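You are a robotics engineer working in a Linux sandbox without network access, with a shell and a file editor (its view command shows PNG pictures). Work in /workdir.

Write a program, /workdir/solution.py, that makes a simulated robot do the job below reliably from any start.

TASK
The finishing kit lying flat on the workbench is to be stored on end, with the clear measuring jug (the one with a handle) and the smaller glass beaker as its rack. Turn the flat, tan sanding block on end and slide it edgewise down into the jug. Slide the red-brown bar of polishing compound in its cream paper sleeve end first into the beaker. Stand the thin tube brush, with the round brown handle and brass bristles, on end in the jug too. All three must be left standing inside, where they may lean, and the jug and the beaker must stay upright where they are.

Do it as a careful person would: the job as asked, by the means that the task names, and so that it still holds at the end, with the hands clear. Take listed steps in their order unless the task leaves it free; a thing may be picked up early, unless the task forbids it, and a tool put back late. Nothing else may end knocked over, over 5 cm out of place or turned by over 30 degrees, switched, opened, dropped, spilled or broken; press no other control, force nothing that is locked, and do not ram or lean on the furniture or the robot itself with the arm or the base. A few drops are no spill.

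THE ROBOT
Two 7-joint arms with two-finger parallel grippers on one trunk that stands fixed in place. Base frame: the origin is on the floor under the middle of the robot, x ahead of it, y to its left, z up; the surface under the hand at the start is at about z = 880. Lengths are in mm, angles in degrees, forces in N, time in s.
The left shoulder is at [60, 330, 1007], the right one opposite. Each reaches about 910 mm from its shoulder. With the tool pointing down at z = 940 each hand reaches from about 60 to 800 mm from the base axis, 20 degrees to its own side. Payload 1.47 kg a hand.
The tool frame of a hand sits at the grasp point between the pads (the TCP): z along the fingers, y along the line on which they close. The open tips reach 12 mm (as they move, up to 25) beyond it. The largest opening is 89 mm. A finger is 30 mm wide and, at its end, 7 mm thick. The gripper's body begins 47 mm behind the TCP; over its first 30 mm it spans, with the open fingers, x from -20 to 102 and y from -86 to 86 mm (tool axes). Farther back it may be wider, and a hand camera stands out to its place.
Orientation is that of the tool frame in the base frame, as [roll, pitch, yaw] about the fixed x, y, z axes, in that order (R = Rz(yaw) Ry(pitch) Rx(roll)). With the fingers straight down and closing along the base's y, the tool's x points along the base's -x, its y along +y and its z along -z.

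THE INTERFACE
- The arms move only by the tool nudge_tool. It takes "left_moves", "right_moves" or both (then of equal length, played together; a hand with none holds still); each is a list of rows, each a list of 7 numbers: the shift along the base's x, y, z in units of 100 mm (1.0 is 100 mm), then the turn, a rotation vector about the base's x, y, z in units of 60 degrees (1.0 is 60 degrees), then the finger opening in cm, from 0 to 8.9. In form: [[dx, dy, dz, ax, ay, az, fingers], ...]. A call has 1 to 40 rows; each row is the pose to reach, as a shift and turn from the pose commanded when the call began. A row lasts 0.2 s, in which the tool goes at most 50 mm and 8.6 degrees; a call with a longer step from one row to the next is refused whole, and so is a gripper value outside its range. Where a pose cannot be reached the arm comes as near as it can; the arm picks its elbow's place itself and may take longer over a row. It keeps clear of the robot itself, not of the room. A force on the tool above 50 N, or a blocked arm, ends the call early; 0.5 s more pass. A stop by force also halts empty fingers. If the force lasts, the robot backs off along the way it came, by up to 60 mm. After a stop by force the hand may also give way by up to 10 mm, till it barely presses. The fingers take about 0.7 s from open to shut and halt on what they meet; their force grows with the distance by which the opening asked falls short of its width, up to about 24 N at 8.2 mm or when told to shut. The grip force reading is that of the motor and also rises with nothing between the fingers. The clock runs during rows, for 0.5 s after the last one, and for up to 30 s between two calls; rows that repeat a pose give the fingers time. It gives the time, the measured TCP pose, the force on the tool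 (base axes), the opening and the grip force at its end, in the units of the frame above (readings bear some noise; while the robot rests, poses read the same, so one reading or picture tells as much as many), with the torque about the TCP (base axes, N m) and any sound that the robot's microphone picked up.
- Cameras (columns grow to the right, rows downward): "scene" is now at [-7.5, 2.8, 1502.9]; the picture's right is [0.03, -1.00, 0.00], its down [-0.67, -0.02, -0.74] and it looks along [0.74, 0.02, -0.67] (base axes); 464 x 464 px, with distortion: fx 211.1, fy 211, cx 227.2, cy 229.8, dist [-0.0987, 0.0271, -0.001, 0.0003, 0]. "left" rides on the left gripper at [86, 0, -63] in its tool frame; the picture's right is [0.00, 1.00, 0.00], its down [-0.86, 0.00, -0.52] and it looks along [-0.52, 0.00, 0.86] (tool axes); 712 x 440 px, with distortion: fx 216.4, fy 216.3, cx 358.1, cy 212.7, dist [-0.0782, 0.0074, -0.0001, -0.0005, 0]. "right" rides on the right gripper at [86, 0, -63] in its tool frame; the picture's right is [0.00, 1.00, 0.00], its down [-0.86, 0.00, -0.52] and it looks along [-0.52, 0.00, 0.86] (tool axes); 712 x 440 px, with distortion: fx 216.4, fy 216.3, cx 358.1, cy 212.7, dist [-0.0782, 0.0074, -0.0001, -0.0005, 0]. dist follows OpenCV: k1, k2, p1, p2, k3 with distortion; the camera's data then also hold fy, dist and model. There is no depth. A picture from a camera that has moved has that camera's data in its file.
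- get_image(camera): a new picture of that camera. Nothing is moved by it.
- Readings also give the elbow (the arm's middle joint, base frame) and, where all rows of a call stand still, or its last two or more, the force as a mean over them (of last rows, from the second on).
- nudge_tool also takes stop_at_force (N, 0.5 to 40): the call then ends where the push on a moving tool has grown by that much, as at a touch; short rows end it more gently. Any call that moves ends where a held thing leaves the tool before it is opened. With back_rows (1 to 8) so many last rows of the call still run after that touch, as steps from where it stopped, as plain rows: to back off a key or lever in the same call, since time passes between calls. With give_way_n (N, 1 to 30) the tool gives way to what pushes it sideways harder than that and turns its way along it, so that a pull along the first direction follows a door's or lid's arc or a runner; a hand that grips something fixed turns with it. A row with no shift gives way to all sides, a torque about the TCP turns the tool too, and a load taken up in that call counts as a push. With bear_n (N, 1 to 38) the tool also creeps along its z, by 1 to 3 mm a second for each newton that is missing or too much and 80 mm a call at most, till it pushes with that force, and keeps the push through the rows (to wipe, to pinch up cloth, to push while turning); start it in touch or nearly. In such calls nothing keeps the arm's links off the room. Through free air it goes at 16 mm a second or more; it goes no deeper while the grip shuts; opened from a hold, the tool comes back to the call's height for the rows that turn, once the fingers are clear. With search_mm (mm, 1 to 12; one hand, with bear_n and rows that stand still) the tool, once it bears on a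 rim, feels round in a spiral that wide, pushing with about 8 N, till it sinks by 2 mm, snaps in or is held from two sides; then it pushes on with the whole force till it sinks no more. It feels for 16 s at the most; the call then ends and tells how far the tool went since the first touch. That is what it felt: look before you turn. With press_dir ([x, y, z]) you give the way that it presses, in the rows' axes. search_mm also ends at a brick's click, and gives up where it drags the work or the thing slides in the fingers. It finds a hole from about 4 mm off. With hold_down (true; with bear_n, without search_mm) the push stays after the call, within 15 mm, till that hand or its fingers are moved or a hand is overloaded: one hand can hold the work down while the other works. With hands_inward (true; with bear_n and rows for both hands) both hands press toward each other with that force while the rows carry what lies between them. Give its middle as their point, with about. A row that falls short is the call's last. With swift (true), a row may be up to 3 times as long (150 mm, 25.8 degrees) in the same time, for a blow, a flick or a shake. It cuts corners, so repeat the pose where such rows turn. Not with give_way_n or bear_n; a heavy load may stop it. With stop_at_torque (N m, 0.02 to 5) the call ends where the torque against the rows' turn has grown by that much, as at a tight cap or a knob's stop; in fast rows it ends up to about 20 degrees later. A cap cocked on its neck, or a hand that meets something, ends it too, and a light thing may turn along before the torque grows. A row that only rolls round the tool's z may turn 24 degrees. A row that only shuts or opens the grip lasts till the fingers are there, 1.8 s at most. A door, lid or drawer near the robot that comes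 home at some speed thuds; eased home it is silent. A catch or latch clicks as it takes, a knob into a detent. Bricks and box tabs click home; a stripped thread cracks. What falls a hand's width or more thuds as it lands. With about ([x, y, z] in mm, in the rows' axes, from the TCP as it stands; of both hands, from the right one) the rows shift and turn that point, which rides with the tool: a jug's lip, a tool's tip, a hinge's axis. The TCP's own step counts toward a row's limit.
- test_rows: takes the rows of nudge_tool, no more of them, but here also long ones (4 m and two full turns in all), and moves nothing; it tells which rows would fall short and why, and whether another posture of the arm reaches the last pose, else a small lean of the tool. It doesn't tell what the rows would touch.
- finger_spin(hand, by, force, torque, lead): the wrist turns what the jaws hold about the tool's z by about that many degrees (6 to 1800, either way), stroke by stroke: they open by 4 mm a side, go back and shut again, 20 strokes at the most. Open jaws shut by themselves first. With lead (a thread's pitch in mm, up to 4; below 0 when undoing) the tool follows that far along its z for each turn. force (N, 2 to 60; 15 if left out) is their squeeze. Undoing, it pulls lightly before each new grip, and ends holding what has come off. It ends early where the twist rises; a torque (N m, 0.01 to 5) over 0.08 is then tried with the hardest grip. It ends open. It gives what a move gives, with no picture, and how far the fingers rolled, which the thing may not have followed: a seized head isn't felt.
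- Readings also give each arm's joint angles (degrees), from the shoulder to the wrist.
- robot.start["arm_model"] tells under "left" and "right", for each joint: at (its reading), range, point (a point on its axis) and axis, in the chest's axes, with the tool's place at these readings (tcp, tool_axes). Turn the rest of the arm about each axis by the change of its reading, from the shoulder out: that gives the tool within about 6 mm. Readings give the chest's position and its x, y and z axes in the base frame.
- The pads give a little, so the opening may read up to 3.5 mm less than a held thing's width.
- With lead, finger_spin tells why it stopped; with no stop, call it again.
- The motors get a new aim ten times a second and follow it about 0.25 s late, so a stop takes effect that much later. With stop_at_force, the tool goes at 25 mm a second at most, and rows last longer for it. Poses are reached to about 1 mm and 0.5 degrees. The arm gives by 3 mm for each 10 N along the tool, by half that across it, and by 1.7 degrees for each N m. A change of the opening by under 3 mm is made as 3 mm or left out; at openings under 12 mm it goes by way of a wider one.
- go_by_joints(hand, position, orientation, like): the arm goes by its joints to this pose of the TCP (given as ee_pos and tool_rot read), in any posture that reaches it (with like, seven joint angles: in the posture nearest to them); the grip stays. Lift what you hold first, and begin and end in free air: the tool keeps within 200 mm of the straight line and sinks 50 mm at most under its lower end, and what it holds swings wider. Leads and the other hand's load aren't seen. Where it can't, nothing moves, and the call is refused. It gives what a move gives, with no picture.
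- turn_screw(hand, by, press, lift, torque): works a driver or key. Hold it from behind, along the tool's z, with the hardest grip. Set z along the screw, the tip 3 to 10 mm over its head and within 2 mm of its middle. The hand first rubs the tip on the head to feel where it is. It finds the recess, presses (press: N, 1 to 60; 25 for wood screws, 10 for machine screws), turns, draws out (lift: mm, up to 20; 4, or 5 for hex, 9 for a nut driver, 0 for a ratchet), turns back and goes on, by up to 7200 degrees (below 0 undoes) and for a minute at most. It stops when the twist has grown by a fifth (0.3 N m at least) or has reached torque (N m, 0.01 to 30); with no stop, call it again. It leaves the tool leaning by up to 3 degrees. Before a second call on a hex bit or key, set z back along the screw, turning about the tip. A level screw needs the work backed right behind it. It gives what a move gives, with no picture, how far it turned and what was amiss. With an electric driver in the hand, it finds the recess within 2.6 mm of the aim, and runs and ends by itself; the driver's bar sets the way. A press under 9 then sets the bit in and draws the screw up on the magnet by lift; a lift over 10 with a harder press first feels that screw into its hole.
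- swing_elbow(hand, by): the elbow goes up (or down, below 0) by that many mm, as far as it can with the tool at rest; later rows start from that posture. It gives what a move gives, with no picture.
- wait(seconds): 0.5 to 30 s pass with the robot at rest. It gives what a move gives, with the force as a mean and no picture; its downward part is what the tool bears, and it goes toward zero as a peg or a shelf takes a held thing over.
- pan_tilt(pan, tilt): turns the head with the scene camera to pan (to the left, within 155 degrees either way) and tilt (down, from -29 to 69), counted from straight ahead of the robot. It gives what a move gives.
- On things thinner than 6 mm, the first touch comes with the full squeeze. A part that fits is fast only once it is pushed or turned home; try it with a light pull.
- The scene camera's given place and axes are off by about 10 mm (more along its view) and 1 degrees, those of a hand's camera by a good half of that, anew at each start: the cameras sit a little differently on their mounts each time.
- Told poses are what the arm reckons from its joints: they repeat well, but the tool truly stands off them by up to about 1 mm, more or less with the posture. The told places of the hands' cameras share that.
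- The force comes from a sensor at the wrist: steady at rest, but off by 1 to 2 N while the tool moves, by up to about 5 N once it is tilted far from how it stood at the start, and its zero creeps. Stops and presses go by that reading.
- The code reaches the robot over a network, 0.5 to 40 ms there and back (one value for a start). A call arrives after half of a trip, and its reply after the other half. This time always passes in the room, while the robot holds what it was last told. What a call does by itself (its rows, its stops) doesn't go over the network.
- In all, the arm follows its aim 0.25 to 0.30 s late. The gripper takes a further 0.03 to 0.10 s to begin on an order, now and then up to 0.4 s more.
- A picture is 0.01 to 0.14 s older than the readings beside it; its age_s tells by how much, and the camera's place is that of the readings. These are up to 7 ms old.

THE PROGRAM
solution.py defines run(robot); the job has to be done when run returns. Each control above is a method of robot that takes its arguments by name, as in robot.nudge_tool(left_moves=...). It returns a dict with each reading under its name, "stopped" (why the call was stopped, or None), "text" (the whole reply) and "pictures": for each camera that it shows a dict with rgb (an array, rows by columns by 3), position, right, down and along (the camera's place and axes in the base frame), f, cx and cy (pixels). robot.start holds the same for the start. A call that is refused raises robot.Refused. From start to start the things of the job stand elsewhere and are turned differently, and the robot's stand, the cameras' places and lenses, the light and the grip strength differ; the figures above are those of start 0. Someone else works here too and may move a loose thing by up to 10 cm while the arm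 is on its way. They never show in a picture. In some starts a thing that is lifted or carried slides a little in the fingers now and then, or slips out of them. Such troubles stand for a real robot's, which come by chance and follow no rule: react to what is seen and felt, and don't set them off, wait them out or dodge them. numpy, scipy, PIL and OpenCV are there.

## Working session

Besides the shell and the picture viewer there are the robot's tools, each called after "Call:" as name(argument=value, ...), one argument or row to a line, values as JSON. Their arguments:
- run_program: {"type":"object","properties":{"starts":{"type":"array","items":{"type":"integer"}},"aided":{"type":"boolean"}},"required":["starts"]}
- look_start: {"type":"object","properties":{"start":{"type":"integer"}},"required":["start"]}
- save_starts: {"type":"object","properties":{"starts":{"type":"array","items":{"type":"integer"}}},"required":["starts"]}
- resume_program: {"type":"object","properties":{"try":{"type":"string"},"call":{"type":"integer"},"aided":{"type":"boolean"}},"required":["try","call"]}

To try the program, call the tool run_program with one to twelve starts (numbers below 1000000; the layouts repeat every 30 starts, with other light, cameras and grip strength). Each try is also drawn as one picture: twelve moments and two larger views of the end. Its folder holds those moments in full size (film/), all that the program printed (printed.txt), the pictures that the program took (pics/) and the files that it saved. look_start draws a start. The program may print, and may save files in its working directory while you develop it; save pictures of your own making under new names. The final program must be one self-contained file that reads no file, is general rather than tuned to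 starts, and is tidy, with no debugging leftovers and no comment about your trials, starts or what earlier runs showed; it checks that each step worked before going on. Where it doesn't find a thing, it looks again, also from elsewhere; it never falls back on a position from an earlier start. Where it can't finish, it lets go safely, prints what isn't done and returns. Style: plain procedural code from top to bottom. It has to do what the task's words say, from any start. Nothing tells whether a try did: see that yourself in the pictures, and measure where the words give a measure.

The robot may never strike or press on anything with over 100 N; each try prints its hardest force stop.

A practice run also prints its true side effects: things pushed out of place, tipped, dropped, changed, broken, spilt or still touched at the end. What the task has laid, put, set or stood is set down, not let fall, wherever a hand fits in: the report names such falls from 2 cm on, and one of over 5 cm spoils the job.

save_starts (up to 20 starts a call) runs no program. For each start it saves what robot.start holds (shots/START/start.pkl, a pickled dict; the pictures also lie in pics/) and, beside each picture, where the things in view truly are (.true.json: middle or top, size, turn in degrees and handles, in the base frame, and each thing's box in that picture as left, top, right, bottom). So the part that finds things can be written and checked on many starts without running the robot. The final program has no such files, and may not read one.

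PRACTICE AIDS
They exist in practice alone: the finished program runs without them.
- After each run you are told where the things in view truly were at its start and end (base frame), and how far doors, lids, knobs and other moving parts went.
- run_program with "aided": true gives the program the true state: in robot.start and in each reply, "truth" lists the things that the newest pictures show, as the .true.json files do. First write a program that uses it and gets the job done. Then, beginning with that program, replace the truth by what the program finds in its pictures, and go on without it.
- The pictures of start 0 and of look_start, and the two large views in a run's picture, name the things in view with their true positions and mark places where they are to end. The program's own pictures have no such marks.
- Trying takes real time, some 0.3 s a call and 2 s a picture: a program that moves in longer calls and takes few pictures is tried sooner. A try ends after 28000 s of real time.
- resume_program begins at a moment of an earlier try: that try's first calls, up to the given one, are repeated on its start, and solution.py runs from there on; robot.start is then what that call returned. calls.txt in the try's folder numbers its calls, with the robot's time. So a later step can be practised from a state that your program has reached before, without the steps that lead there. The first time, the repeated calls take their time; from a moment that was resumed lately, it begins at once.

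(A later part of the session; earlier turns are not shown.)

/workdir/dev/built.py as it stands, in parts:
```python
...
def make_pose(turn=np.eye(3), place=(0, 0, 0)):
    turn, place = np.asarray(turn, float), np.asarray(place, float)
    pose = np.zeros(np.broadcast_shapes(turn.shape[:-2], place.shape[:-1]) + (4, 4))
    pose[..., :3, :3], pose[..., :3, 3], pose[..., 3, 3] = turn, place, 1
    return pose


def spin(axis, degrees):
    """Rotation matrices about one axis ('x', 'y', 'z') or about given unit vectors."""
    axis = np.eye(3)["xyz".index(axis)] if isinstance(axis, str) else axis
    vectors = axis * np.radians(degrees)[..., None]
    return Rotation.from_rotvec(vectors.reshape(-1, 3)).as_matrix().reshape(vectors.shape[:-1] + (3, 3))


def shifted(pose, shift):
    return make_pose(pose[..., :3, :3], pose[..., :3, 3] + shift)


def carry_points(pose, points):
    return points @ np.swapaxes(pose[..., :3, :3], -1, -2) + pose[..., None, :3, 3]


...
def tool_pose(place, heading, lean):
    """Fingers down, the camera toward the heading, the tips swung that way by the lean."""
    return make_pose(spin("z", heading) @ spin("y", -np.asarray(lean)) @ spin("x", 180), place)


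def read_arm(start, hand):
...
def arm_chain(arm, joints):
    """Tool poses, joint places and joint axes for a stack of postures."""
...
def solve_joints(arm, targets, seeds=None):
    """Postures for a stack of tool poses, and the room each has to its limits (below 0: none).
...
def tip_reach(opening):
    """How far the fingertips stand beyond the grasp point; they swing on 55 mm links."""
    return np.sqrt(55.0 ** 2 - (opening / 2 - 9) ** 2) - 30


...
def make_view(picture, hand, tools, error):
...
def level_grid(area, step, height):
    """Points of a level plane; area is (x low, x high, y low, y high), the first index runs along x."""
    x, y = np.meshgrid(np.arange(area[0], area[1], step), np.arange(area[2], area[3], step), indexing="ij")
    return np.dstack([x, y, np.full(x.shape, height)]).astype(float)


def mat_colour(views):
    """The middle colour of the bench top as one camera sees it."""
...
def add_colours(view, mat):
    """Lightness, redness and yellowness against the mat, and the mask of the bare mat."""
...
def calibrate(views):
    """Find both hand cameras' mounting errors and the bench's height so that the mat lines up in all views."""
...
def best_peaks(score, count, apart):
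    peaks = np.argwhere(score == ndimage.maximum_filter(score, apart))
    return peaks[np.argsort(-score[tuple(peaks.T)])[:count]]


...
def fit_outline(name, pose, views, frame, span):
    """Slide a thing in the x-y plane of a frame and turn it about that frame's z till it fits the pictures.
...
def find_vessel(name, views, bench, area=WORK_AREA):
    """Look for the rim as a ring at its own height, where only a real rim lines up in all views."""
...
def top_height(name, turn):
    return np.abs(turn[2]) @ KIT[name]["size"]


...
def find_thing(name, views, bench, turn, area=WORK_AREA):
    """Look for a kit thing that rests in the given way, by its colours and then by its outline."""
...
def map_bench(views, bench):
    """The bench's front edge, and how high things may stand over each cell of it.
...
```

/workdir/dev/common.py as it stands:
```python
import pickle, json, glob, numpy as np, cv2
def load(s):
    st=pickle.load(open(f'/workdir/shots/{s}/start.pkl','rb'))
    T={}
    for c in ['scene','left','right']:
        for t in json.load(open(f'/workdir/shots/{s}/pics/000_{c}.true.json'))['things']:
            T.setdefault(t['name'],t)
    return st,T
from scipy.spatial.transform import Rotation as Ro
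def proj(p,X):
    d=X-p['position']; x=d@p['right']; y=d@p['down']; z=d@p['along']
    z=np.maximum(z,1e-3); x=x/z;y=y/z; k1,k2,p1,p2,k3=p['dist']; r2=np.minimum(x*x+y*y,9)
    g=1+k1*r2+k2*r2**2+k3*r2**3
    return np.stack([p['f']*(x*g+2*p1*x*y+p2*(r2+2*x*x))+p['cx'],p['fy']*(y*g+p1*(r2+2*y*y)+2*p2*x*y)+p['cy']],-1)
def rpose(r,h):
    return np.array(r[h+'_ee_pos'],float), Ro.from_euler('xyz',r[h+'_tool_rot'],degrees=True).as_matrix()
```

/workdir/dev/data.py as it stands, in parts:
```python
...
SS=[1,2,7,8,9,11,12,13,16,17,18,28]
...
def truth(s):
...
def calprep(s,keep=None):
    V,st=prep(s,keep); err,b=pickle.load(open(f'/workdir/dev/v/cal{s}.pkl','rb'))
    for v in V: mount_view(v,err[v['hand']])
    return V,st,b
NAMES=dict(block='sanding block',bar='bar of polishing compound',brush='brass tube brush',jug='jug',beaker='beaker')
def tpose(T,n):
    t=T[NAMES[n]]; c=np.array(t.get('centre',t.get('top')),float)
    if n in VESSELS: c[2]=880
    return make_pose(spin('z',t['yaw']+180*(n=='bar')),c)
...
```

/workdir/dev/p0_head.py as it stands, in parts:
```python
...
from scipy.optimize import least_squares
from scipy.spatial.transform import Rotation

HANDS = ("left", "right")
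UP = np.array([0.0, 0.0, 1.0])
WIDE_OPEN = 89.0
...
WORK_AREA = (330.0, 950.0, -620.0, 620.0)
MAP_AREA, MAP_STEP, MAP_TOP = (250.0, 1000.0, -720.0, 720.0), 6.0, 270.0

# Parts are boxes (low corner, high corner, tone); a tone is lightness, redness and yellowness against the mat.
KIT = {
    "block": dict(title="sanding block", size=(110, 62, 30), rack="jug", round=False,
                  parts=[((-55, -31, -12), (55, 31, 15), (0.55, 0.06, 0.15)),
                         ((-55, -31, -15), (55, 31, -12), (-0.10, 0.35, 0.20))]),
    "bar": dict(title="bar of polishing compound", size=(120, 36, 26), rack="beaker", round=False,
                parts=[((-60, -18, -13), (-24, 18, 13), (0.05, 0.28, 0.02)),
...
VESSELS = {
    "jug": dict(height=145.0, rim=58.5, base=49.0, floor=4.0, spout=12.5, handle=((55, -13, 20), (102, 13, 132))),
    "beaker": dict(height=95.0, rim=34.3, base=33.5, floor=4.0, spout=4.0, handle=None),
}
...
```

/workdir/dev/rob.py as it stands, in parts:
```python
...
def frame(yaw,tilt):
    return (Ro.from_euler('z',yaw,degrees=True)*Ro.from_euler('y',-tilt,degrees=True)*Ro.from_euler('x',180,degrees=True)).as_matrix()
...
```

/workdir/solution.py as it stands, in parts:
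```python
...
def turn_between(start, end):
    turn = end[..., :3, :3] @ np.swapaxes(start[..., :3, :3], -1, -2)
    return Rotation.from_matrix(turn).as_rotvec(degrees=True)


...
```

```bash
cd /workdir/dev && cat > p4_plan.py <<'EOF'


# ---------------------------------------------------------------- room to move

def along_lines(corners, step):
    """Points along a chain of straight lines."""
    corners = np.array(corners, float)
    run = np.r_[0, np.cumsum(np.linalg.norm(np.diff(corners, axis=0), axis=1))]
    marks = np.union1d(run, np.arange(0, run[-1], step))
    return np.transpose([np.interp(marks, run, values) for values in corners.T])


def hand_balls(opening):
    """The gripper in the tool frame as balls (x, y, z, radius): the slim parts as bare points on their edges."""
    tip, side = tip_reach(opening), opening / 2
    finger = along_lines([(0, -36), (0, 0), (7, 0), (8, -9), (13, -12), (13, -44)], 7)
    link = along_lines([(13, -44), (25, -57), (48, -71), (45, -90)], 7)
    balls = [(x, sign * (side + y), tip + z, 0) for profile, half in ((finger, 15), (link, 7))
             for y, z in profile for x in (-half, half) for sign in (-1, 1)]
    balls += [(x, y, -47, 0) for x, y in along_lines([(-22, -45), (28, -45), (28, 45), (-22, 45), (-22, -45)], 9)]
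    balls += [(3, y, -76, 29) for y in (-27, 0, 27)] + [(0, y, z, 42) for y in (-17, 17) for z in (-108, -138)]
    balls += [(0, 0, z, 58) for z in (-180, -220, -260)] + [(-45, 0, -101, 30), (91, 0, -84, 30), (58, 0, -110, 26)]
    return np.array(balls, float)


def thing_balls(name):
    half = np.array(KIT[name]["size"]) / 2
    if KIT[name]["round"]:
        return along_lines([(half[1] - half[0], 0, 0, half[1]), (half[0] - half[1], 0, 0, half[1])], 8)
    ring = [(-1, -1), (1, -1), (1, 1), (-1, 1), (-1, -1)]
    edges = [[(end, *corner) for corner in ring] for end in (-1, 1)] + [[(-1, *c), (1, *c)] for c in ring[1:]]
    return np.pad(np.vstack([along_lines(edge * half, 10) for edge in edges]), ((0, 0), (0, 1)))


def arm_balls(arm, joints, balls):
    """Middles and radii of the balls that ride with the tool, and of the arm's links, for a stack of postures."""
    tools, places, _ = arm_chain(arm, joints)
    shares = np.linspace(0, 1, 6)[:, None]
    links = [places[:, None, a] * (1 - shares) + places[:, None, b] * shares for a, b in ((1, 3), (3, 5))]
    return np.hstack([carry_points(tools, balls[:, :3])] + links), np.r_[balls[:, 3], np.full(12, 72.0)]


def box_gaps(points, low, high):
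    outside = np.maximum(np.float32(low) - points, points - np.float32(high))
    return np.linalg.norm(np.maximum(outside, 0), axis=-1) + np.minimum(outside.max(-1), 0)


def thing_gaps(name, pose, points):
    """Distances from a thing; a vessel's wall is thin, and its handle and spout count on both sides."""
    local = (points - np.float32(pose[:3, 3])) @ np.float32(pose[:3, :3])
    if name in KIT:
        half = np.array(KIT[name]["size"]) / 2
        return box_gaps(local, -half, half)
    vessel, height = VESSELS[name], local[..., 2]
    wall = np.interp(height, (0, vessel["height"]), (vessel["base"], vessel["rim"]))
    gaps = np.hypot(np.hypot(local[..., 0], local[..., 1]) - wall, np.maximum(0, height - vessel["height"])) - 1.5
    for low, high in vessel["knobs"]:
        gaps = np.minimum(gaps, box_gaps(np.abs(local), low, high))
    return gaps


def map_clutter(cell, heights):
    """Distances from whatever stands on the bench apart from the kit and the vessels, on a grid."""
    ground = level_grid(MAP_AREA, MAP_STEP, cell["bench"] + 5)
    for name, pose in cell["poses"].items():
        heights = np.where(thing_gaps(name, pose, ground) < 22, 0, heights)
        if name in VESSELS:
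            heights = np.where(np.linalg.norm(ground - pose[:3, 3], axis=-1) < VESSELS[name]["rim"], 0, heights)
    levels = np.arange(0, MAP_TOP + 100, MAP_STEP)
    taken = (levels < heights[..., None]) & (heights[..., None] > 2 * MAP_STEP)
    return np.float32(ndimage.distance_transform_edt(~taken) - 1) * MAP_STEP


def scene_gaps(cell, points, radii, without=None):
    """How far balls are from the things on the bench; beyond ROOMY the figure is rough."""
    points = np.float32(points)
    index = np.rint((points - (MAP_AREA[0], MAP_AREA[2], cell["bench"])) / MAP_STEP).astype(int)
    gaps = cell["clutter"][tuple(np.moveaxis(np.clip(index, 0, np.array(cell["clutter"].shape) - 1), -1, 0))]
    for name, pose in cell["poses"].items():
        offset = points[..., :2] - np.float32(pose[:2, 3])
        near = np.hypot(offset[..., 0], offset[..., 1]) < 105 + ROOMY + radii
        if name != without:
            gaps[near] = np.minimum(gaps[near], thing_gaps(name, pose, points[near]))
    return gaps - radii


def other_hand(hand):
    return HANDS[1 - HANDS.index(hand)]


def other_arm_gaps(cell, hand, points, radii):
    other = other_hand(hand)
    balls = np.vstack([hand_balls(WIDE_OPEN)[-13:], [(0, y, z, 40) for y in (-45, 0, 45) for z in (-55, -10)]])
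    middles, sizes = arm_balls(cell["arms"][other], joints_now(cell, other)[None], balls)
    return (cdist(points.reshape(-1, 3), middles[0]) - sizes).min(1).reshape(points.shape[:-1]) - radii


def clearance(cell, hand, joints, opening, name=None, grips=None, touching=False):
    """The least gap around an arm in each of some postures; grips is a held thing's pose in the tool frame.

    With touching, the fingers and the held thing may come right down to the bench.
    """
    arm = cell["arms"][hand]
    points, radii = arm_balls(arm, joints, hand_balls(opening))
    if name:
        load = thing_balls(name)
        points = np.hstack([points, carry_points(arm_chain(arm, joints)[0] @ grips, load[:, :3])])
        radii = np.r_[radii, load[:, 3]]
    bench = box_gaps(points, (cell["front"] - 30, -2000, 0), (2000, 2000, cell["bench"])) - radii
    if touching:
        bench[(radii < 10) & (bench > -1)] = ROOMY
    gaps = np.minimum(bench, scene_gaps(cell, points, radii, name)).min(1)
    coarse = (radii > 10) | (np.arange(len(radii)) % 8 == 0)
    return np.minimum(gaps, other_arm_gaps(cell, hand, points[:, coarse], radii[coarse]).min(1) - 10)


def plan_route(cell, hand, goal, opening, name=None, grip=None):
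    """Postures that lead to a goal posture clear of everything, lifted or drawn back where needed; or None."""
    arm, start = cell["arms"][hand], joints_now(cell, hand)
    detours = np.array(list(itertools.product(np.linspace(0, 1, 5), (0, -90), (0, 40, 90, 160))))[1:]
    seeds = start + detours[:, :1] * (goal - start)
    vias, room = solve_joints(arm, shifted(arm_chain(arm, seeds)[0], np.insert(detours[:, 1:], 1, 0, 1)), seeds)
    nodes = np.vstack([start, goal, vias[room > 3]])
    gaps = clearance(cell, hand, nodes, opening, name, grip)
    margins = np.r_[np.minimum(gaps[:2] - 1, TRAVEL_GAP), np.full(len(nodes) - 2, TRAVEL_GAP)]
    lengths = cdist(nodes * JOINT_WEIGHTS, nodes * JOINT_WEIGHTS) + 6
    lengths[gaps < margins] = lengths[:, gaps < margins] = np.inf
    clear = set()
    while True:
        before = dijkstra(lengths, indices=1, return_predecessors=True)[1]
        if before[0] < 0:
            return None
        path = [0]
        while path[-1] != 1:
            path.append(before[path[-1]])
        unknown = [leg for leg in zip(path, path[1:]) if leg not in clear]
        if not unknown:
            return nodes[path[1:]]
        a, b = unknown[0]
        shares = np.linspace(0, 1, int(lengths[a, b] / 1.2))
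        postures = nodes[a] + shares[:, None] * (nodes[b] - nodes[a])
        needed = np.minimum(TRAVEL_GAP, np.minimum(margins[a] + 40 * shares, margins[b] + 40 * (1 - shares)))
        places = arm_chain(arm, postures)[0][:, 0, 3]
        over_bench = not name or places.min() > min(cell["front"] + 20, places[0], places[-1]) - 15
        if over_bench and np.all(clearance(cell, hand, postures, opening, name, grip) >= needed):
            clear.add((a, b))
        else:
            lengths[a, b] = lengths[b, a] = np.inf


# ---------------------------------------------------------------- choosing grips and places

def list_grips(name, turn):
    """Grips near the upper end of a thing that rests with the given turn.

    Returns the thing's poses in the tool frame, the widths between the pads, and costs for a scant hold.
    """
    half, up = np.array(KIT[name]["size"]) / 2, turn[2]
    height = top_height(name, turn)
    pad = level_grid((-14, 15, -33, 0), 2, 0).reshape(-1, 3)[:, [0, 2, 1]]
    solid = half * (1, 0.5, 0.5) if KIT[name]["round"] else half
    grips, widths, holds = [], [], []
    for axis, sign, tilt, depth in itertools.product((1, 2), (-1, 1), range(-90, 91, 10), GRIP_DEPTHS):
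        closing = np.eye(3)[axis]
        fingers = spin(closing, tilt)[:, 0]
        if abs(up[axis]) > 0.5 or fingers @ up > -0.45:
            continue
        axes = np.transpose([np.cross(closing * sign, fingers), closing * sign, fingers])
        tip = tip_reach(2 * half[axis])
        corners = np.array([(-15, 0, tip), (15, 0, tip)]) @ axes.T
        place = -fingers * (tip - 13)
        place[0] = depth - half[0] - corners[:, 0].max()
        place += up * max(0, min(4, height / 10) - height / 2 - ((corners + place) @ up).min())
        touch = (pad + UP * tip) @ axes.T + place
        grips.append(np.linalg.inv(make_pose(axes, place)))
        widths.append(2 * half[axis])
        holds.append(np.all(np.abs(touch) <= solid, 1).sum())
    holds = np.array(holds) / max(holds)
    good = holds > 0.2
    return np.array(grips)[good], np.array(widths)[good], 4 * (1 - holds[good])


def reach_costs(cell, hand, name, poses, grips, widths, rise, spare):
    """Costs (infinite: impossible) and postures for coming straight down to each pose with each grip.

    The fingers stand open by spare mm more than the grip's width.
    """
    arm = cell["arms"][hand]
    tools = (poses[:, None] @ np.linalg.inv(grips)).reshape(-1, 4, 4)
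    which = np.tile(np.arange(len(grips)), len(poses))
    costs, above = np.full(len(tools), np.inf), np.zeros((len(tools), 7))
    for width in np.unique(widths):
        alive = np.flatnonzero(widths[which] == width)
        joints, rooms, gaps = None, np.full(len(alive), np.inf), np.full(len(alive), np.inf)
        for height in (rise, 0, 12, rise / 3, rise * 2 / 3):
            if len(alive) == 0:
                break
            joints, room = solve_joints(arm, shifted(tools[alive], UP * height), joints)
            if height == rise:
                above[alive] = joints
            good = room > LEAST_JOINT_ROOM
            gap = clearance(cell, hand, joints[good], min(width + spare, WIDE_OPEN), name, grips[which[alive[good]]], True)
            rooms[good], gaps[good] = np.minimum(rooms[good], room[good]), np.minimum(gaps[good], gap)
            good &= gaps > LEAST_GAP
            alive, joints, rooms, gaps = alive[good], joints[good], rooms[good], gaps[good]
        costs[alive] = 2 * np.maximum(0, 1 - rooms / 30) ** 2 + 4 * np.maximum(0, 1 - gaps / ROOMY) ** 3
    return costs.reshape(len(poses), -1), above.reshape(len(poses), -1, 7)


def turned_poses(places, turn):
    headings = spin("z", np.arange(0, 360, 15)) @ turn
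    return make_pose(headings, np.array(places)[:, None]).reshape(-1, 4, 4)


def rack_poses(cell, name):
    """Poses on end in the roomiest spots of the thing's vessel, and the rise that clears the rim."""
    vessel, (x, y, _) = VESSELS[KIT[name]["rack"]], cell["poses"][KIT[name]["rack"]][:3, 3]
    spots = level_grid((x - 32, x + 33, y - 32, y + 33), 1, cell["bench"] + vessel["height"] / 2)
    room = scene_gaps(cell, spots, 0, name) * (np.hypot(spots[..., 0] - x, spots[..., 1] - y) <= 32)
    spots = [spots[i, j] for i, j in best_peaks(room, 2, 41) if room[i, j] > 0.8 * room.max()]
    middle = cell["bench"] + vessel["floor"] + KIT[name]["size"][0] / 2
    return turned_poses([(*spot[:2], middle) for spot in spots], ON_END), vessel["height"] + HOVER_GAP


def bench_poses(cell, name, turn):
    """Poses on open spots of the bench, near the thing and its vessel."""
    spots = level_grid((cell["front"] + 60, 720, -400, 400), 10, cell["bench"] + 10).reshape(-1, 3)
    room = np.min([scene_gaps(cell, spots, 0, name)] + [thing_gaps(other, pose, spots) for other, pose
                                                        in cell["poses"].items() if other != name], 0)
    ways = sum(np.linalg.norm(spots - cell["poses"][other][:3, 3], axis=1) for other in (name, KIT[name]["rack"]))
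    merit, chosen = np.minimum(room, 130) - ways / 8, []
    for _ in range(8):
        chosen.append(spots[merit.argmax()])
        merit[np.linalg.norm(spots - chosen[-1], axis=1) < 70] -= 1000
    return turned_poses([(*spot[:2], cell["bench"] + top_height(name, turn) / 2) for spot in chosen], turn)


def pick_options(cell, hand, name):
    """The grips with which a hand can take a thing as it rests: its pose, the grip, its width, cost and posture."""
    options = []
    pose = cell["poses"][name]
    either_end = name == "block" and abs(pose[2, 0]) < 0.5
    for pose in [pose, pose @ make_pose(spin("z", 180))][:1 + either_end]:
        grips, widths, scant = list_grips(name, pose[:3, :3])
        costs, joints = reach_costs(cell, hand, name, pose[None], grips, widths, PICK_RISE, PICK_SPARE)
        options += [dict(hand=hand, pose=pose, grip=grips[k], width=widths[k], cost=costs[0, k] + scant[k],
                         joints=joints[0, k]) for k in np.flatnonzero(np.isfinite(costs[0]))]
    return sorted(options, key=lambda option: option["cost"])


def best_move(cell, name, options, goals, rise, later=0):
    """The cheapest way to take a thing and set it down in one of the goal poses; later holds their own costs."""
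    moves = []
    for hand in HANDS:
        own = [option for option in options if option["hand"] == hand]
        if not own:
            continue
        grips, widths, taking, starts = (np.array([option[key] for option in own])
                                         for key in ("grip", "width", "cost", "joints"))
        costs, joints = reach_costs(cell, hand, name, goals, grips, widths, rise, RELEASE_SPARE)
        costs += taking + np.reshape(later, (-1, 1)) + np.linalg.norm((joints - starts) * JOINT_WEIGHTS, axis=-1) / 100
        g, k = np.unravel_index(costs.argmin(), costs.shape)
        moves.append(dict(own[k], cost=costs[g, k], goal=goals[g], rise=rise, goal_joints=joints[g, k]))
    return min((move for move in moves if move["cost"] < np.inf), key=lambda move: move["cost"], default=None)


def storing_costs(cell, name, poses):
    """What it would cost to store a thing from each of some poses, which differ only in place and heading."""
    goals, rise = rack_poses(cell, name)
    grips, widths, scant = list_grips(name, poses[0, :3, :3])
    best = np.full(len(poses), np.inf)
    for hand in HANDS:
        costs = reach_costs(cell, hand, name, goals, grips, widths, rise, RELEASE_SPARE)[0].min(0) + scant
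        good = np.argsort(costs)[:min(8, np.isfinite(costs).sum())]
        if len(good):
            taking = reach_costs(cell, hand, name, poses, grips[good], widths[good], PICK_RISE, PICK_SPARE)[0]
            best = np.minimum(best, (taking + costs[good]).min(1))
    return best


def plan_move(cell, name):
    """Straight into the vessel if one grip can do that, else to a place on the bench from which one can."""
    options = [pick_options(cell, hand, name) for hand in HANDS]
    move = best_move(cell, name, sum(options, []), *rack_poses(cell, name))
    if move:
        return dict(move, stores=True)
    for turn in [ON_END, np.eye(3)][KIT[name]["round"]:]:
        goals = bench_poses(cell, name, turn)
        later = storing_costs(cell, name, goals)
        if turn is not ON_END:
            later = np.minimum(later, 20)
        good = np.argsort(later)[:100]
        move = best_move(cell, name, options[0][:30] + options[1][:30], goals[good], BENCH_RISE, later[good])
        if move:
            return dict(move, stores=False)
    return None


def plan_look(cell, hand, target, facing):
    """Postures from which a hand's camera sees a place, best first: near, and along the given level direction."""
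    bearing, down, distance = np.transpose(list(itertools.product(range(0, 360, 15), (25, 40, 55), (230, 290, 360))))
    sight = (spin("z", bearing) @ spin("y", down))[..., 0]
    eyes = target - sight * distance[:, None]
    tools = tool_pose(eyes, bearing, 100 - down) @ make_pose(place=-HAND_CAMERA)
    joints, room = solve_joints(cell["arms"][hand], tools)
    line = eyes[:, None] + sight[:, None] * (distance[:, None, None] - 90) * np.linspace(0, 1, 12)[:, None]
    free = np.minimum(other_arm_gaps(cell, hand, line, 0), scene_gaps(cell, line, 0)).min(1)
    good = (room > LEAST_JOINT_ROOM) & (clearance(cell, hand, joints, WIDE_OPEN) > ROOMY)
    costs = (2 - 2 * np.abs(sight @ facing) + distance / 200 + np.abs(down - 40) / 40 + np.maximum(0, 1 - free / 20)
             + np.linalg.norm((joints - joints_now(cell, hand)) * JOINT_WEIGHTS, axis=1) / 300)
    return joints[good][np.argsort(costs[good])]
EOF
python - <<'EOF'
import re
s=open('/workdir/dev/p0_head.py').read()
s=s.replace("from scipy.spatial.transform import Rotation\n","from scipy.sparse.csgraph import dijkstra\nfrom scipy.spatial.distance import cdist\nfrom scipy.spatial.transform import Rotation\n")
s=s.replace("""MAP_AREA, MAP_STEP""","""HAND_CAMERA = np.array([86.0, 0.0, -63.0])
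ON_END = np.array([[0.0, 0.0, 1.0], [0.0, 1.0, 0.0], [-1.0, 0.0, 0.0]])
JOINT_WEIGHTS = np.array([1.0, 1.0, 0.8, 0.8, 0.6, 0.6, 0.3])
LEAST_JOINT_ROOM = 6.0
LEAST_GAP, TRAVEL_GAP, ROOMY = 2.5, 14.0, 25.0
GRIP_DEPTHS = (21, 25, 32, 45, 70)
PICK_RISE, BENCH_RISE, HOVER_GAP = 70.0, 30.0, 12.0
PICK_SPARE, RELEASE_SPARE = 30.0, 8.0
MAP_AREA, MAP_STEP""",1)
s=s.replace("""spout=12.5, handle=((55, -13, 20), (102, 13, 132))),""","""spout=12.5,
                knobs=[((58, -13, 20), (102, 13, 132)), ((58, -20, 125), (72, 20, 145))]),""").replace("spout=4.0, handle=None","spout=4.0, knobs=[]")
open('/workdir/dev/p0_head.py','w').write(s)
EOF
cat > p5_move.py <<'EOF'


def joints_now(cell, hand):
    return np.array(cell["reading"][hand + "_joint angles"], float)
EOF
cat > mkmaps.py <<'EOF'
from data import *
out={}
for s in SS:
    V,st,b=calprep(s); out[s]=(b,)+map_bench(V,b)
pickle.dump(out,open('v/maps.pkl','wb'))
print({s:o[:2] for s,o in out.items()})
EOF
python mkmaps.py
```

```text
{1: (np.float64(879.6877206332488), np.float64(520.0)), 2: (np.float64(879.4059598004336), np.float64(472.0)), 7: (np.float64(879.123970739006), np.float64(526.0)), 8: (np.float64(879.6137890036598), np.float64(472.0)), 9: (np.float64(880.0694974829117), np.float64(472.0)), 11: (np.float64(879.309122241736), np.float64(424.0)), 12: (np.float64(880.3461194916864), np.float64(478.0)), 13: (np.float64(880.767521446333), np.float64(472.0)), 16: (np.float64(879.1730331105899), np.float64(526.0)), 17: (np.float64(878.2371257526532), np.float64(526.0)), 18: (np.float64(880.1351787989261), np.float64(472.0)), 28: (np.float64(880.7262525866914), np.float64(424.0))}
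```

```bash
cd /workdir/dev && cat > tplan.py <<'EOF'
from data import *
maps=pickle.load(open('v/maps.pkl','rb'))
def mkcell(s):
    st=common.load(s)[0]; T=truth(s)
    cell=dict(arms={h:read_arm(st,h) for h in HANDS},reading={},poses={n:tpose(T,n) for n in NAMES},bench=880.)
    if s in maps: b,cell['front'],H=maps[s]
    else:
        cell['front']=min(cell['poses'][n][0,3] for n in NAMES)//50*50+22; cell['front']=min(cell['front'],522)
        H=np.zeros(maps[1][2].shape)
    cell['clutter']=map_clutter(cell,H)
    cell['rest']={}
    for h,sg in zip(HANDS,(1,-1)):
        cell['rest'][h]=solve_joints(cell['arms'][h],tool_pose((430,360*sg,1170),35*sg,31)[None])[0][0]
        cell['reading'][h+'_joint angles']=cell['rest'][h]
    return cell
def lean(T): return np.degrees(np.arccos(-T[2,2]))*np.sign(T[2,0]+1e-9)
if __name__=='__main__':
  for s in map(int,sys.argv[1:]):
    cell=mkcell(s); print('== start',s)
    for name in KIT:
        for k in range(4):
            t=time.time(); m=plan_move(cell,name); t=time.time()-t
            if not m: print('  ',name,'NO PLAN %.1fs'%t); break
            h=m['hand']; R=cell['reading']; t2=time.time()
            r1=plan_route(cell,h,m['joints'],min(89,m['width']+30))
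            R[h+'_joint angles']=m['joints']
            r2=plan_route(cell,h,m['goal_joints'],m['width'],name,m['grip'])
            R[h+'_joint angles']=m['goal_joints']
            A=m['pose']@np.linalg.inv(m['grip']); B=m['goal']@np.linalg.inv(m['grip'])
            o=other_hand(h); L=plan_look(cell,o,m['goal'][:3,3]+UP*(m['rise']-25),B[:3,1])
            r3=plan_route(cell,o,L[0],89) if len(L) else None
            cell['poses'][name]=m['goal']
            r4=plan_route(cell,h,cell['rest'][h],m['width']+8); t2=time.time()-t2
            R[h+'_joint angles']=cell['rest'][h]
            print('   %-5s %-5s %s cost %.1f lean %3.0f->%3.0f at'%(name,h,'store' if m['stores'] else 'stage',m['cost'],lean(A),lean(B)),m['goal'][:2,3].round(),'grip',np.linalg.inv(m['grip'])[:3,3].round(),'routes',[None if r is None else len(r) for r in (r1,r2,r3,r4)],'t %.1f %.1f'%(t,t2))
            if m['stores']: break
EOF
timeout 550 python tplan.py 1 2 7 17
```

```text
== start 1
   block right stage cost 4.4 lean  50->-40 at [ 580. -270.] grip [-35.  -0.  13.] routes [1, 1, 1, None] t 4.9 0.2
   block right store cost 3.9 lean  20-> 20 at [ 712. -210.] grip [-62.  -4.   0.] routes [1, 2, 1, 1] t 0.8 0.1
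   bar   left  store cost 3.6 lean   0-> 90 at [733. 249.] grip [-54.   0.  14.] routes [1, 2, 1, 1] t 0.4 0.2
   brush right store cost 2.1 lean   0-> 90 at [ 701. -180.] grip [-78.   0.  19.] routes [1, 2, 1, 1] t 0.7 0.1
== start 2
   block left  stage cost 4.6 lean  50->-40 at [ 532. -310.] grip [-35.  -0.  13.] routes [2, 2, 1, None] t 4.6 0.6
   block right store cost 4.2 lean  20-> 20 at [ 690. -100.] grip [-62.   4.  -0.] routes [1, 2, 1, 1] t 1.2 0.1
   bar   left  store cost 3.6 lean   0-> 90 at [643. 321.] grip [-54.   0.  14.] routes [1, 2, 1, 1] t 0.4 0.2
   brush left  store cost 2.7 lean   0->-90 at [679. -70.] grip [-78.  -0.  19.] routes [1, 2, 1, 1] t 0.2 0.2
== start 7
   block left  stage cost 4.7 lean  40->-50 at [586.  70.] grip [-10.  -0.  13.] routes [1, 1, 1, None] t 3.6 0.2
   block right store cost 3.5 lean  10-> 10 at [637. -85.] grip [-61.   2.  -0.] routes [1, 2, 1, 1] t 1.2 0.1
   bar   left  store cost 3.5 lean   0-> 90 at [558. 321.] grip [-54.   0.  14.] routes [1, 2, 1, 1] t 0.3 0.1
   brush left  store cost 2.4 lean   0->-90 at [626. -55.] grip [-78.  -0.  19.] routes [1, 3, 1, 1] t 0.2 0.2
== start 17
   block right stage cost 5.5 lean   0-> 90 at [ 586. -210.] grip [-38.   0.   8.] routes [1, 2, 1, 2] t 3.7 0.1
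   block right store cost 5.4 lean  30-> 30 at [ 740. -150.] grip [-63.  -6.   0.] routes [1, 2, 1, 1] t 1.0 0.2
   bar   left  store cost 3.8 lean -10-> 80 at [740. 200.] grip [-58.   0.  16.] routes [1, 2, 1, 1] t 0.4 0.1
   brush left  store cost 2.9 lean   0-> 90 at [ 729. -120.] grip [-78.   0.  19.] routes [1, 2, 1, 1] t 0.2 0.1
```

```bash
cd /workdir/dev && sed -i 's/PICK_RISE, BENCH_RISE, HOVER_GAP = 70.0, 30.0, 12.0/BENCH_RISE, HOVER_GAP = 70.0, 12.0/' p0_head.py && sed -i 's/PICK_RISE/BENCH_RISE/g' p4_plan.py && python - <<'EOF'
s=open('/workdir/dev/p0_head.py').read()
s=s.replace("""
# Parts are boxes""","""# The left hand's places for looking over the bench (x, y, z, heading, lean); the right hand mirrors them.
SURVEY = [(450, 250, 1190, -90, 0), (520, 190, 1170, -75, 31), (430, 140, 1170, 0, 31), (620, 140, 1170, 0, 31),
          (620, 340, 1170, 0, 31), (430, 360, 1170, 35, 31)]

# Parts are boxes""",1)
open('/workdir/dev/p0_head.py','w').write(s)
s=open('/workdir/dev/p4_plan.py').read()
s=s.replace("""    margins = np.r_""","""    if gaps[1] < 0:
        return None
    margins = np.r_""",1)
open('/workdir/dev/p4_plan.py','w').write(s)
EOF
cat > p5_move.py <<'EOF'


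# ---------------------------------------------------------------- moving

def joints_now(cell, hand):
    return np.array(cell["reading"][hand + "_joint angles"], float)


def tool_now(cell, hand):
    turn = Rotation.from_euler("xyz", cell["reading"][hand + "_tool_rot"], degrees=True).as_matrix()
    return make_pose(turn, cell["reading"][hand + "_ee_pos"])


def opening_now(cell, hand):
    return float(np.clip(cell["reading"][hand + "_opening"], 0, WIDE_OPEN))


def command(cell, control, **arguments):
    """Give one order to the robot; True if it ran to its end."""
    try:
        cell["reading"] = getattr(cell["robot"], control)(**arguments)
    except cell["robot"].Refused as refusal:
        print(f"{control} was refused: {refusal}")
        return False
    if cell["reading"]["stopped"]: print("   stopped", control, cell["reading"]["stopped"])  # DEV
    return not cell["reading"]["stopped"]


def play_rows(cell, steps, **options):
    """Play shifts (mm) and turns (degrees), one list for each hand that moves, with the fingers as last asked."""
    moves = {hand + "_moves": [[*(row[:3] / 100), *(row[3:] / 60), cell["asked"][hand] / 10] for row in rows]
             for hand, rows in steps.items()}
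    return command(cell, "nudge_tool", **moves, **options)


def set_fingers(cell, hand, opening):
    cell["asked"][hand] = min(opening, WIDE_OPEN)
    return play_rows(cell, {hand: np.zeros((3, 6))})


def slide_to(cell, targets, step=40.0):
    """Move the given hands straight to their target poses."""
    ways = {hand: np.r_[target[:3, 3] - tool_now(cell, hand)[:3, 3], turn_between(tool_now(cell, hand), target)]
            for hand, target in targets.items()}
    count = max(int(max(np.linalg.norm(way[:3]), 5 * np.linalg.norm(way[3:])) / step) + 1 for way in ways.values())
    return play_rows(cell, {hand: np.linspace(0, way, count + 1)[1:] for hand, way in ways.items()})


def lift(cell, hand, rise):
    return slide_to(cell, {hand: shifted(tool_now(cell, hand), UP * rise)}, step=15.0)


def feel_down(cell, hand, stages):
    """Go straight down, by stages of (depth reached, mm a row), till a light touch. Returns the depth gone."""
    top, depths = tool_now(cell, hand)[2, 3], [0.0]
    for depth, step in stages:
        if depth > depths[-1]:
            depths += list(np.linspace(depths[-1], depth, int((depth - depths[-1]) / step) + 2)[1:])
    play_rows(cell, {hand: np.outer(depths[1:], (0, 0, -1, 0, 0, 0))}, stop_at_force=TOUCH_FORCE)
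    print("   feel", round(top - tool_now(cell, hand)[2, 3], 1), "of", np.round(stages).tolist(), cell["reading"][hand + "_contact_force"])  # DEV
    return top - tool_now(cell, hand)[2, 3]


def go_to_posture(cell, hand, joints):
    tool = arm_chain(cell["arms"][hand], joints[None])[0][0]
    return command(cell, "go_by_joints", hand=hand, position=list(tool[:3, 3]), like=list(joints),
                   orientation=list(Rotation.from_matrix(tool[:3, :3]).as_euler("xyz", degrees=True)))


def travel(cell, hand, goal, name=None, grip=None):
    """Take an arm to a posture by a clear route, in legs short enough to stay on it."""
    route = plan_route(cell, hand, goal, opening_now(cell, hand), name, grip)
    if route is None:
        print("   no route", hand)  # DEV
        return False
    for posture in route:
        start = joints_now(cell, hand)
        count = int(np.abs((posture - start) * JOINT_WEIGHTS).max() / 40) + 1
        if not all(go_to_posture(cell, hand, joints) for joints in np.linspace(start, posture, count + 1)[1:]):
            return False
        if np.abs(joints_now(cell, hand) - posture).max() > 3: print("   posture off", hand, (joints_now(cell, hand) - posture).round(), posture.round())  # DEV
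    return True


def survey_pose(hand, x, y, z, heading, lean):
    side = 1 if hand == "left" else -1
    return tool_pose((x, y * side, z), heading * side, lean)


def posture_for(cell, hand, tool):
    return solve_joints(cell["arms"][hand], tool[None])[0][0]


def park(cell, hand):
    goal = posture_for(cell, hand, survey_pose(hand, *SURVEY[-1]))
    return np.abs(joints_now(cell, hand) - goal).max() < 10 or travel(cell, hand, goal)


# ---------------------------------------------------------------- looking

def look(cell, hand):
    reply = cell["robot"].get_image(camera=hand)
    picture = reply["pictures"][hand]
    tools = [(tool_now(cell, each), opening_now(cell, each)) for each in HANDS]
    dev_keep(cell, hand, reply, tools)  # DEV
    view = make_view(picture, hand, tools, cell["errors"].get(hand))
    if hand in cell["mats"]:
        add_colours(view, cell["mats"][hand])
    return view


def sweep(cell, places):
    views = []
    for place in places:
        slide_to(cell, {hand: survey_pose(hand, *place) for hand in HANDS})
        views += [look(cell, hand) for hand in HANDS]
    return views


def first_survey(cell):
    """Look over the whole bench, set the cameras right by its mat, and find the things and the clutter."""
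    views = [look(cell, hand) for hand in HANDS]
    for hand in HANDS:
        go_to_posture(cell, hand, posture_for(cell, hand, survey_pose(hand, *SURVEY[0])))
    views += [look(cell, hand) for hand in HANDS] + sweep(cell, SURVEY[1:])
    cell["mats"] = {hand: mat_colour([view for view in views if view["hand"] == hand]) for hand in HANDS}
    for view in views:
        add_colours(view, cell["mats"][view["hand"]])
    cell["errors"], cell["bench"] = calibrate(views)
    cell["front"], heights = map_bench(views, cell["bench"])
    for name in VESSELS:
        cell["poses"][name] = find_vessel(name, views, cell["bench"])[0]
    for name in KIT:
        cell["poses"][name] = find_thing(name, views, cell["bench"], np.eye(3))[0]
    cell["clutter"] = map_clutter(cell, heights)


def area_around(pose, reach):
    return pose[0, 3] - reach, pose[0, 3] + reach, pose[1, 3] - reach, pose[1, 3] + reach


def difference(one, other):
    """How far two poses are apart, a degree counting as a millimetre."""
    return np.linalg.norm(one[:3, 3] - other[:3, 3]) + np.linalg.norm(turn_between(one, other))


def fit_in_hand(name, pose, tool, views):
    """A held thing can only slide between the pads or swing about the line of closing."""
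    frame = tool @ make_pose(spin("x", 90), UP * 8)
    return fit_outline(name, pose, views, frame, np.array([9.0, 9.0, 9.0]))
EOF
cat > p6_job.py <<'EOF'


# ---------------------------------------------------------------- the job

def holds(cell, move):
    return abs(opening_now(cell, move["hand"]) - move["width"] + 1.5) < 4.5


def take(cell, name, move):
    """Grip a thing as planned and lift it; False if it has moved or isn't in the hand."""
    hand = move["hand"]
    park(cell, other_hand(hand))
    set_fingers(cell, hand, move["width"] + PICK_SPARE)
    if not travel(cell, hand, move["joints"]):
        return False
    dev_tag(cell, "pre", name, move)  # DEV
    views = [look(cell, each) for each in HANDS]
    known = cell["poses"][name]
    pose, score = find_thing(name, views, cell["bench"], known[:3, :3], area_around(known, 220))
    pose = min((pose, pose @ make_pose(spin("z", 180)), pose @ make_pose(spin("x", 180)))[:3 if name == "block" else 1], key=lambda p: difference(p, known))
    print("   again", name, round(score, 2), round(difference(pose, known), 1))  # DEV
    cell["poses"][name] = pose
    if difference(pose, known) > 10:
        return False
    tool = pose @ np.linalg.inv(known) @ move["pose"] @ np.linalg.inv(move["grip"])
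    slide_to(cell, {hand: shifted(tool, UP * BENCH_RISE)})
    if KIT[name]["round"]:
        feel_down(cell, hand, [(BENCH_RISE - 5, 5), (BENCH_RISE + 9, 1)])
        lift(cell, hand, 2.5)
    else:
        feel_down(cell, hand, [(BENCH_RISE, 5)])
    set_fingers(cell, hand, 0)
    print("   grip", cell["reading"][hand + "_opening"], cell["reading"][hand + "_grasp_force"], (tool_now(cell, hand) - tool)[:3, 3].round(1))  # DEV
    if holds(cell, move) and lift(cell, hand, BENCH_RISE) and holds(cell, move):
        print("   lifted", cell["reading"][hand + "_opening"], cell["reading"][hand + "_contact_force"], cell["reading"][hand + "_ft_torque"])  # DEV
        return True
    set_fingers(cell, hand, move["width"] + PICK_SPARE)
    lift(cell, hand, max(0, tool[2, 3] + BENCH_RISE - tool_now(cell, hand)[2, 3]))
    return False


def set_down(cell, name, move):
    hand, grip, goal, rise = (move[key] for key in ("hand", "grip", "goal", "rise"))
    if not travel(cell, hand, move["goal_joints"], name, grip):
        return False
    watcher = other_hand(hand)
    for posture in plan_look(cell, watcher, goal[:3, 3] + UP * (rise - 25), tool_now(cell, hand)[:3, 1])[:5]:
        if travel(cell, watcher, posture):
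            break
    dev_tag(cell, "hover", name, move)  # DEV
    views = [look(cell, each) for each in HANDS]
    pose, score = fit_in_hand(name, tool_now(cell, hand) @ grip, tool_now(cell, hand), views)
    print("   in hand", round(score, 2), (pose - tool_now(cell, hand) @ grip)[:3, 3].round(1), turn_between(tool_now(cell, hand) @ grip, pose).round(1))  # DEV
    grip = np.linalg.inv(tool_now(cell, hand)) @ pose
    if move["stores"]:
        rack = KIT[name]["rack"]
        found, score = find_vessel(rack, views, cell["bench"], area_around(cell["poses"][rack], 180))
        print("   rack", round(score, 2), (found - cell["poses"][rack])[:3, 3].round(1))  # DEV
    slide_to(cell, {hand: shifted(goal @ np.linalg.inv(grip), UP * rise)}, step=15.0)
    feel_down(cell, hand, [(24 * move["stores"], 3), (rise - 9, 20), (rise + 9, 1.2)])
    dev_tag(cell, "down", name, move)  # DEV
    views = [look(cell, each) for each in HANDS]  # DEV
    cell["poses"][name] = tool_now(cell, hand) @ grip
    set_fingers(cell, hand, move["width"] + RELEASE_SPARE)
    lift(cell, hand, rise)
    set_fingers(cell, hand, WIDE_OPEN)
    dev_tag(cell, "after", name, move)  # DEV
    views = [look(cell, each) for each in HANDS]
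    cell["poses"][name] = goal
    return True


def run(robot):
    cell = dict(robot=robot, reading=robot.start, arms={hand: read_arm(robot.start, hand) for hand in HANDS},
                asked={hand: WIDE_OPEN for hand in HANDS}, errors={}, mats={}, poses={})
    first_survey(cell)
    for name in KIT:
        for _ in range(5):
            for hand in HANDS:
                park(cell, hand)
            move = plan_move(cell, name)
            if not move:
                print("no plan", name)
                break
            dev_plan(cell, name, move)  # DEV
            if take(cell, name, move):
                if not set_down(cell, name, move):
                    print("lost", name, cell["reading"]["text"][-300:])
                    dev_tag(cell, "lost", name, move)  # DEV
                    views = [look(cell, each) for each in HANDS]
                    return
                if move["stores"]:
                    break
    for hand in HANDS:
        park(cell, hand)
    dev_tag(cell, "end", None, None)  # DEV
    views = [look(cell, each) for each in HANDS]  # DEV
    print("time", cell["reading"]["time_s"])  # DEV
EOF
cat > t_dev.py <<'EOF'


def dev_tag(cell, tag, name, move):
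    cell["tag"] = dict(tag=tag, name=name, move=move, poses=dict(cell["poses"]))


def dev_keep(cell, hand, reply, tools):
    import pickle
    cell["count"] = cell.get("count", 0) + 1
    entry = dict(hand=hand, pic=reply["pictures"][hand], tools=tools, truth=reply.get("truth"), time=cell["reading"]["time_s"],
                 reading={k: v for k, v in cell["reading"].items() if k not in ("pictures", "truth", "text")},
                 **{k: cell.get(k) for k in ("errors", "mats", "bench", "front")}, **cell.get("tag", dict(tag="survey")))
    pickle.dump(entry, open("v%03d.pkl" % cell["count"], "wb"))


def dev_plan(cell, name, move):
    lean = lambda T: round(np.degrees(np.arccos(-T[2, 2])) * np.sign(T[2, 0] + 1e-9))
    tools = [move[key] @ np.linalg.inv(move["grip"]) for key in ("pose", "goal")]
    print("%.0fs" % cell["reading"]["time_s"], name, move["hand"], "store" if move["stores"] else "stage", round(move["cost"], 1),
          lean(tools[0]), lean(tools[1]), move["pose"][:2, 3].round(), move["goal"][:2, 3].round(), np.linalg.inv(move["grip"])[:3, 3].round())


def dev_print(*a):
    with open("log.txt", "a") as f:
        f.write(" ".join(str(x) for x in a) + "\n")


print = dev_print
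EOF
cat > mk.sh <<'EOF'
#!/bin/bash
# mk.sh dev|final
cd /workdir/dev
if [ "$1" = final ]; then cat p[0-9]_*.py | grep -v '# DEV$' > ../solution.py; else cat p[0-9]_*.py t_dev.py > ../solution.py; fi
python -m pyflakes ../solution.py 2>/dev/null; python -c "import ast;ast.parse(open('/workdir/solution.py').read())"; wc -l ../solution.py
EOF
chmod +x mk.sh; sed -i 's/^MAP_AREA, MAP_STEP/TOUCH_FORCE = 4.0\nMAP_AREA, MAP_STEP/' p0_head.py; ./mk.sh dev; df -h /workdir | tail -1
```

```text
1082 ../solution.py
/dev/vda        252G  1.9G   80G   3% /
```

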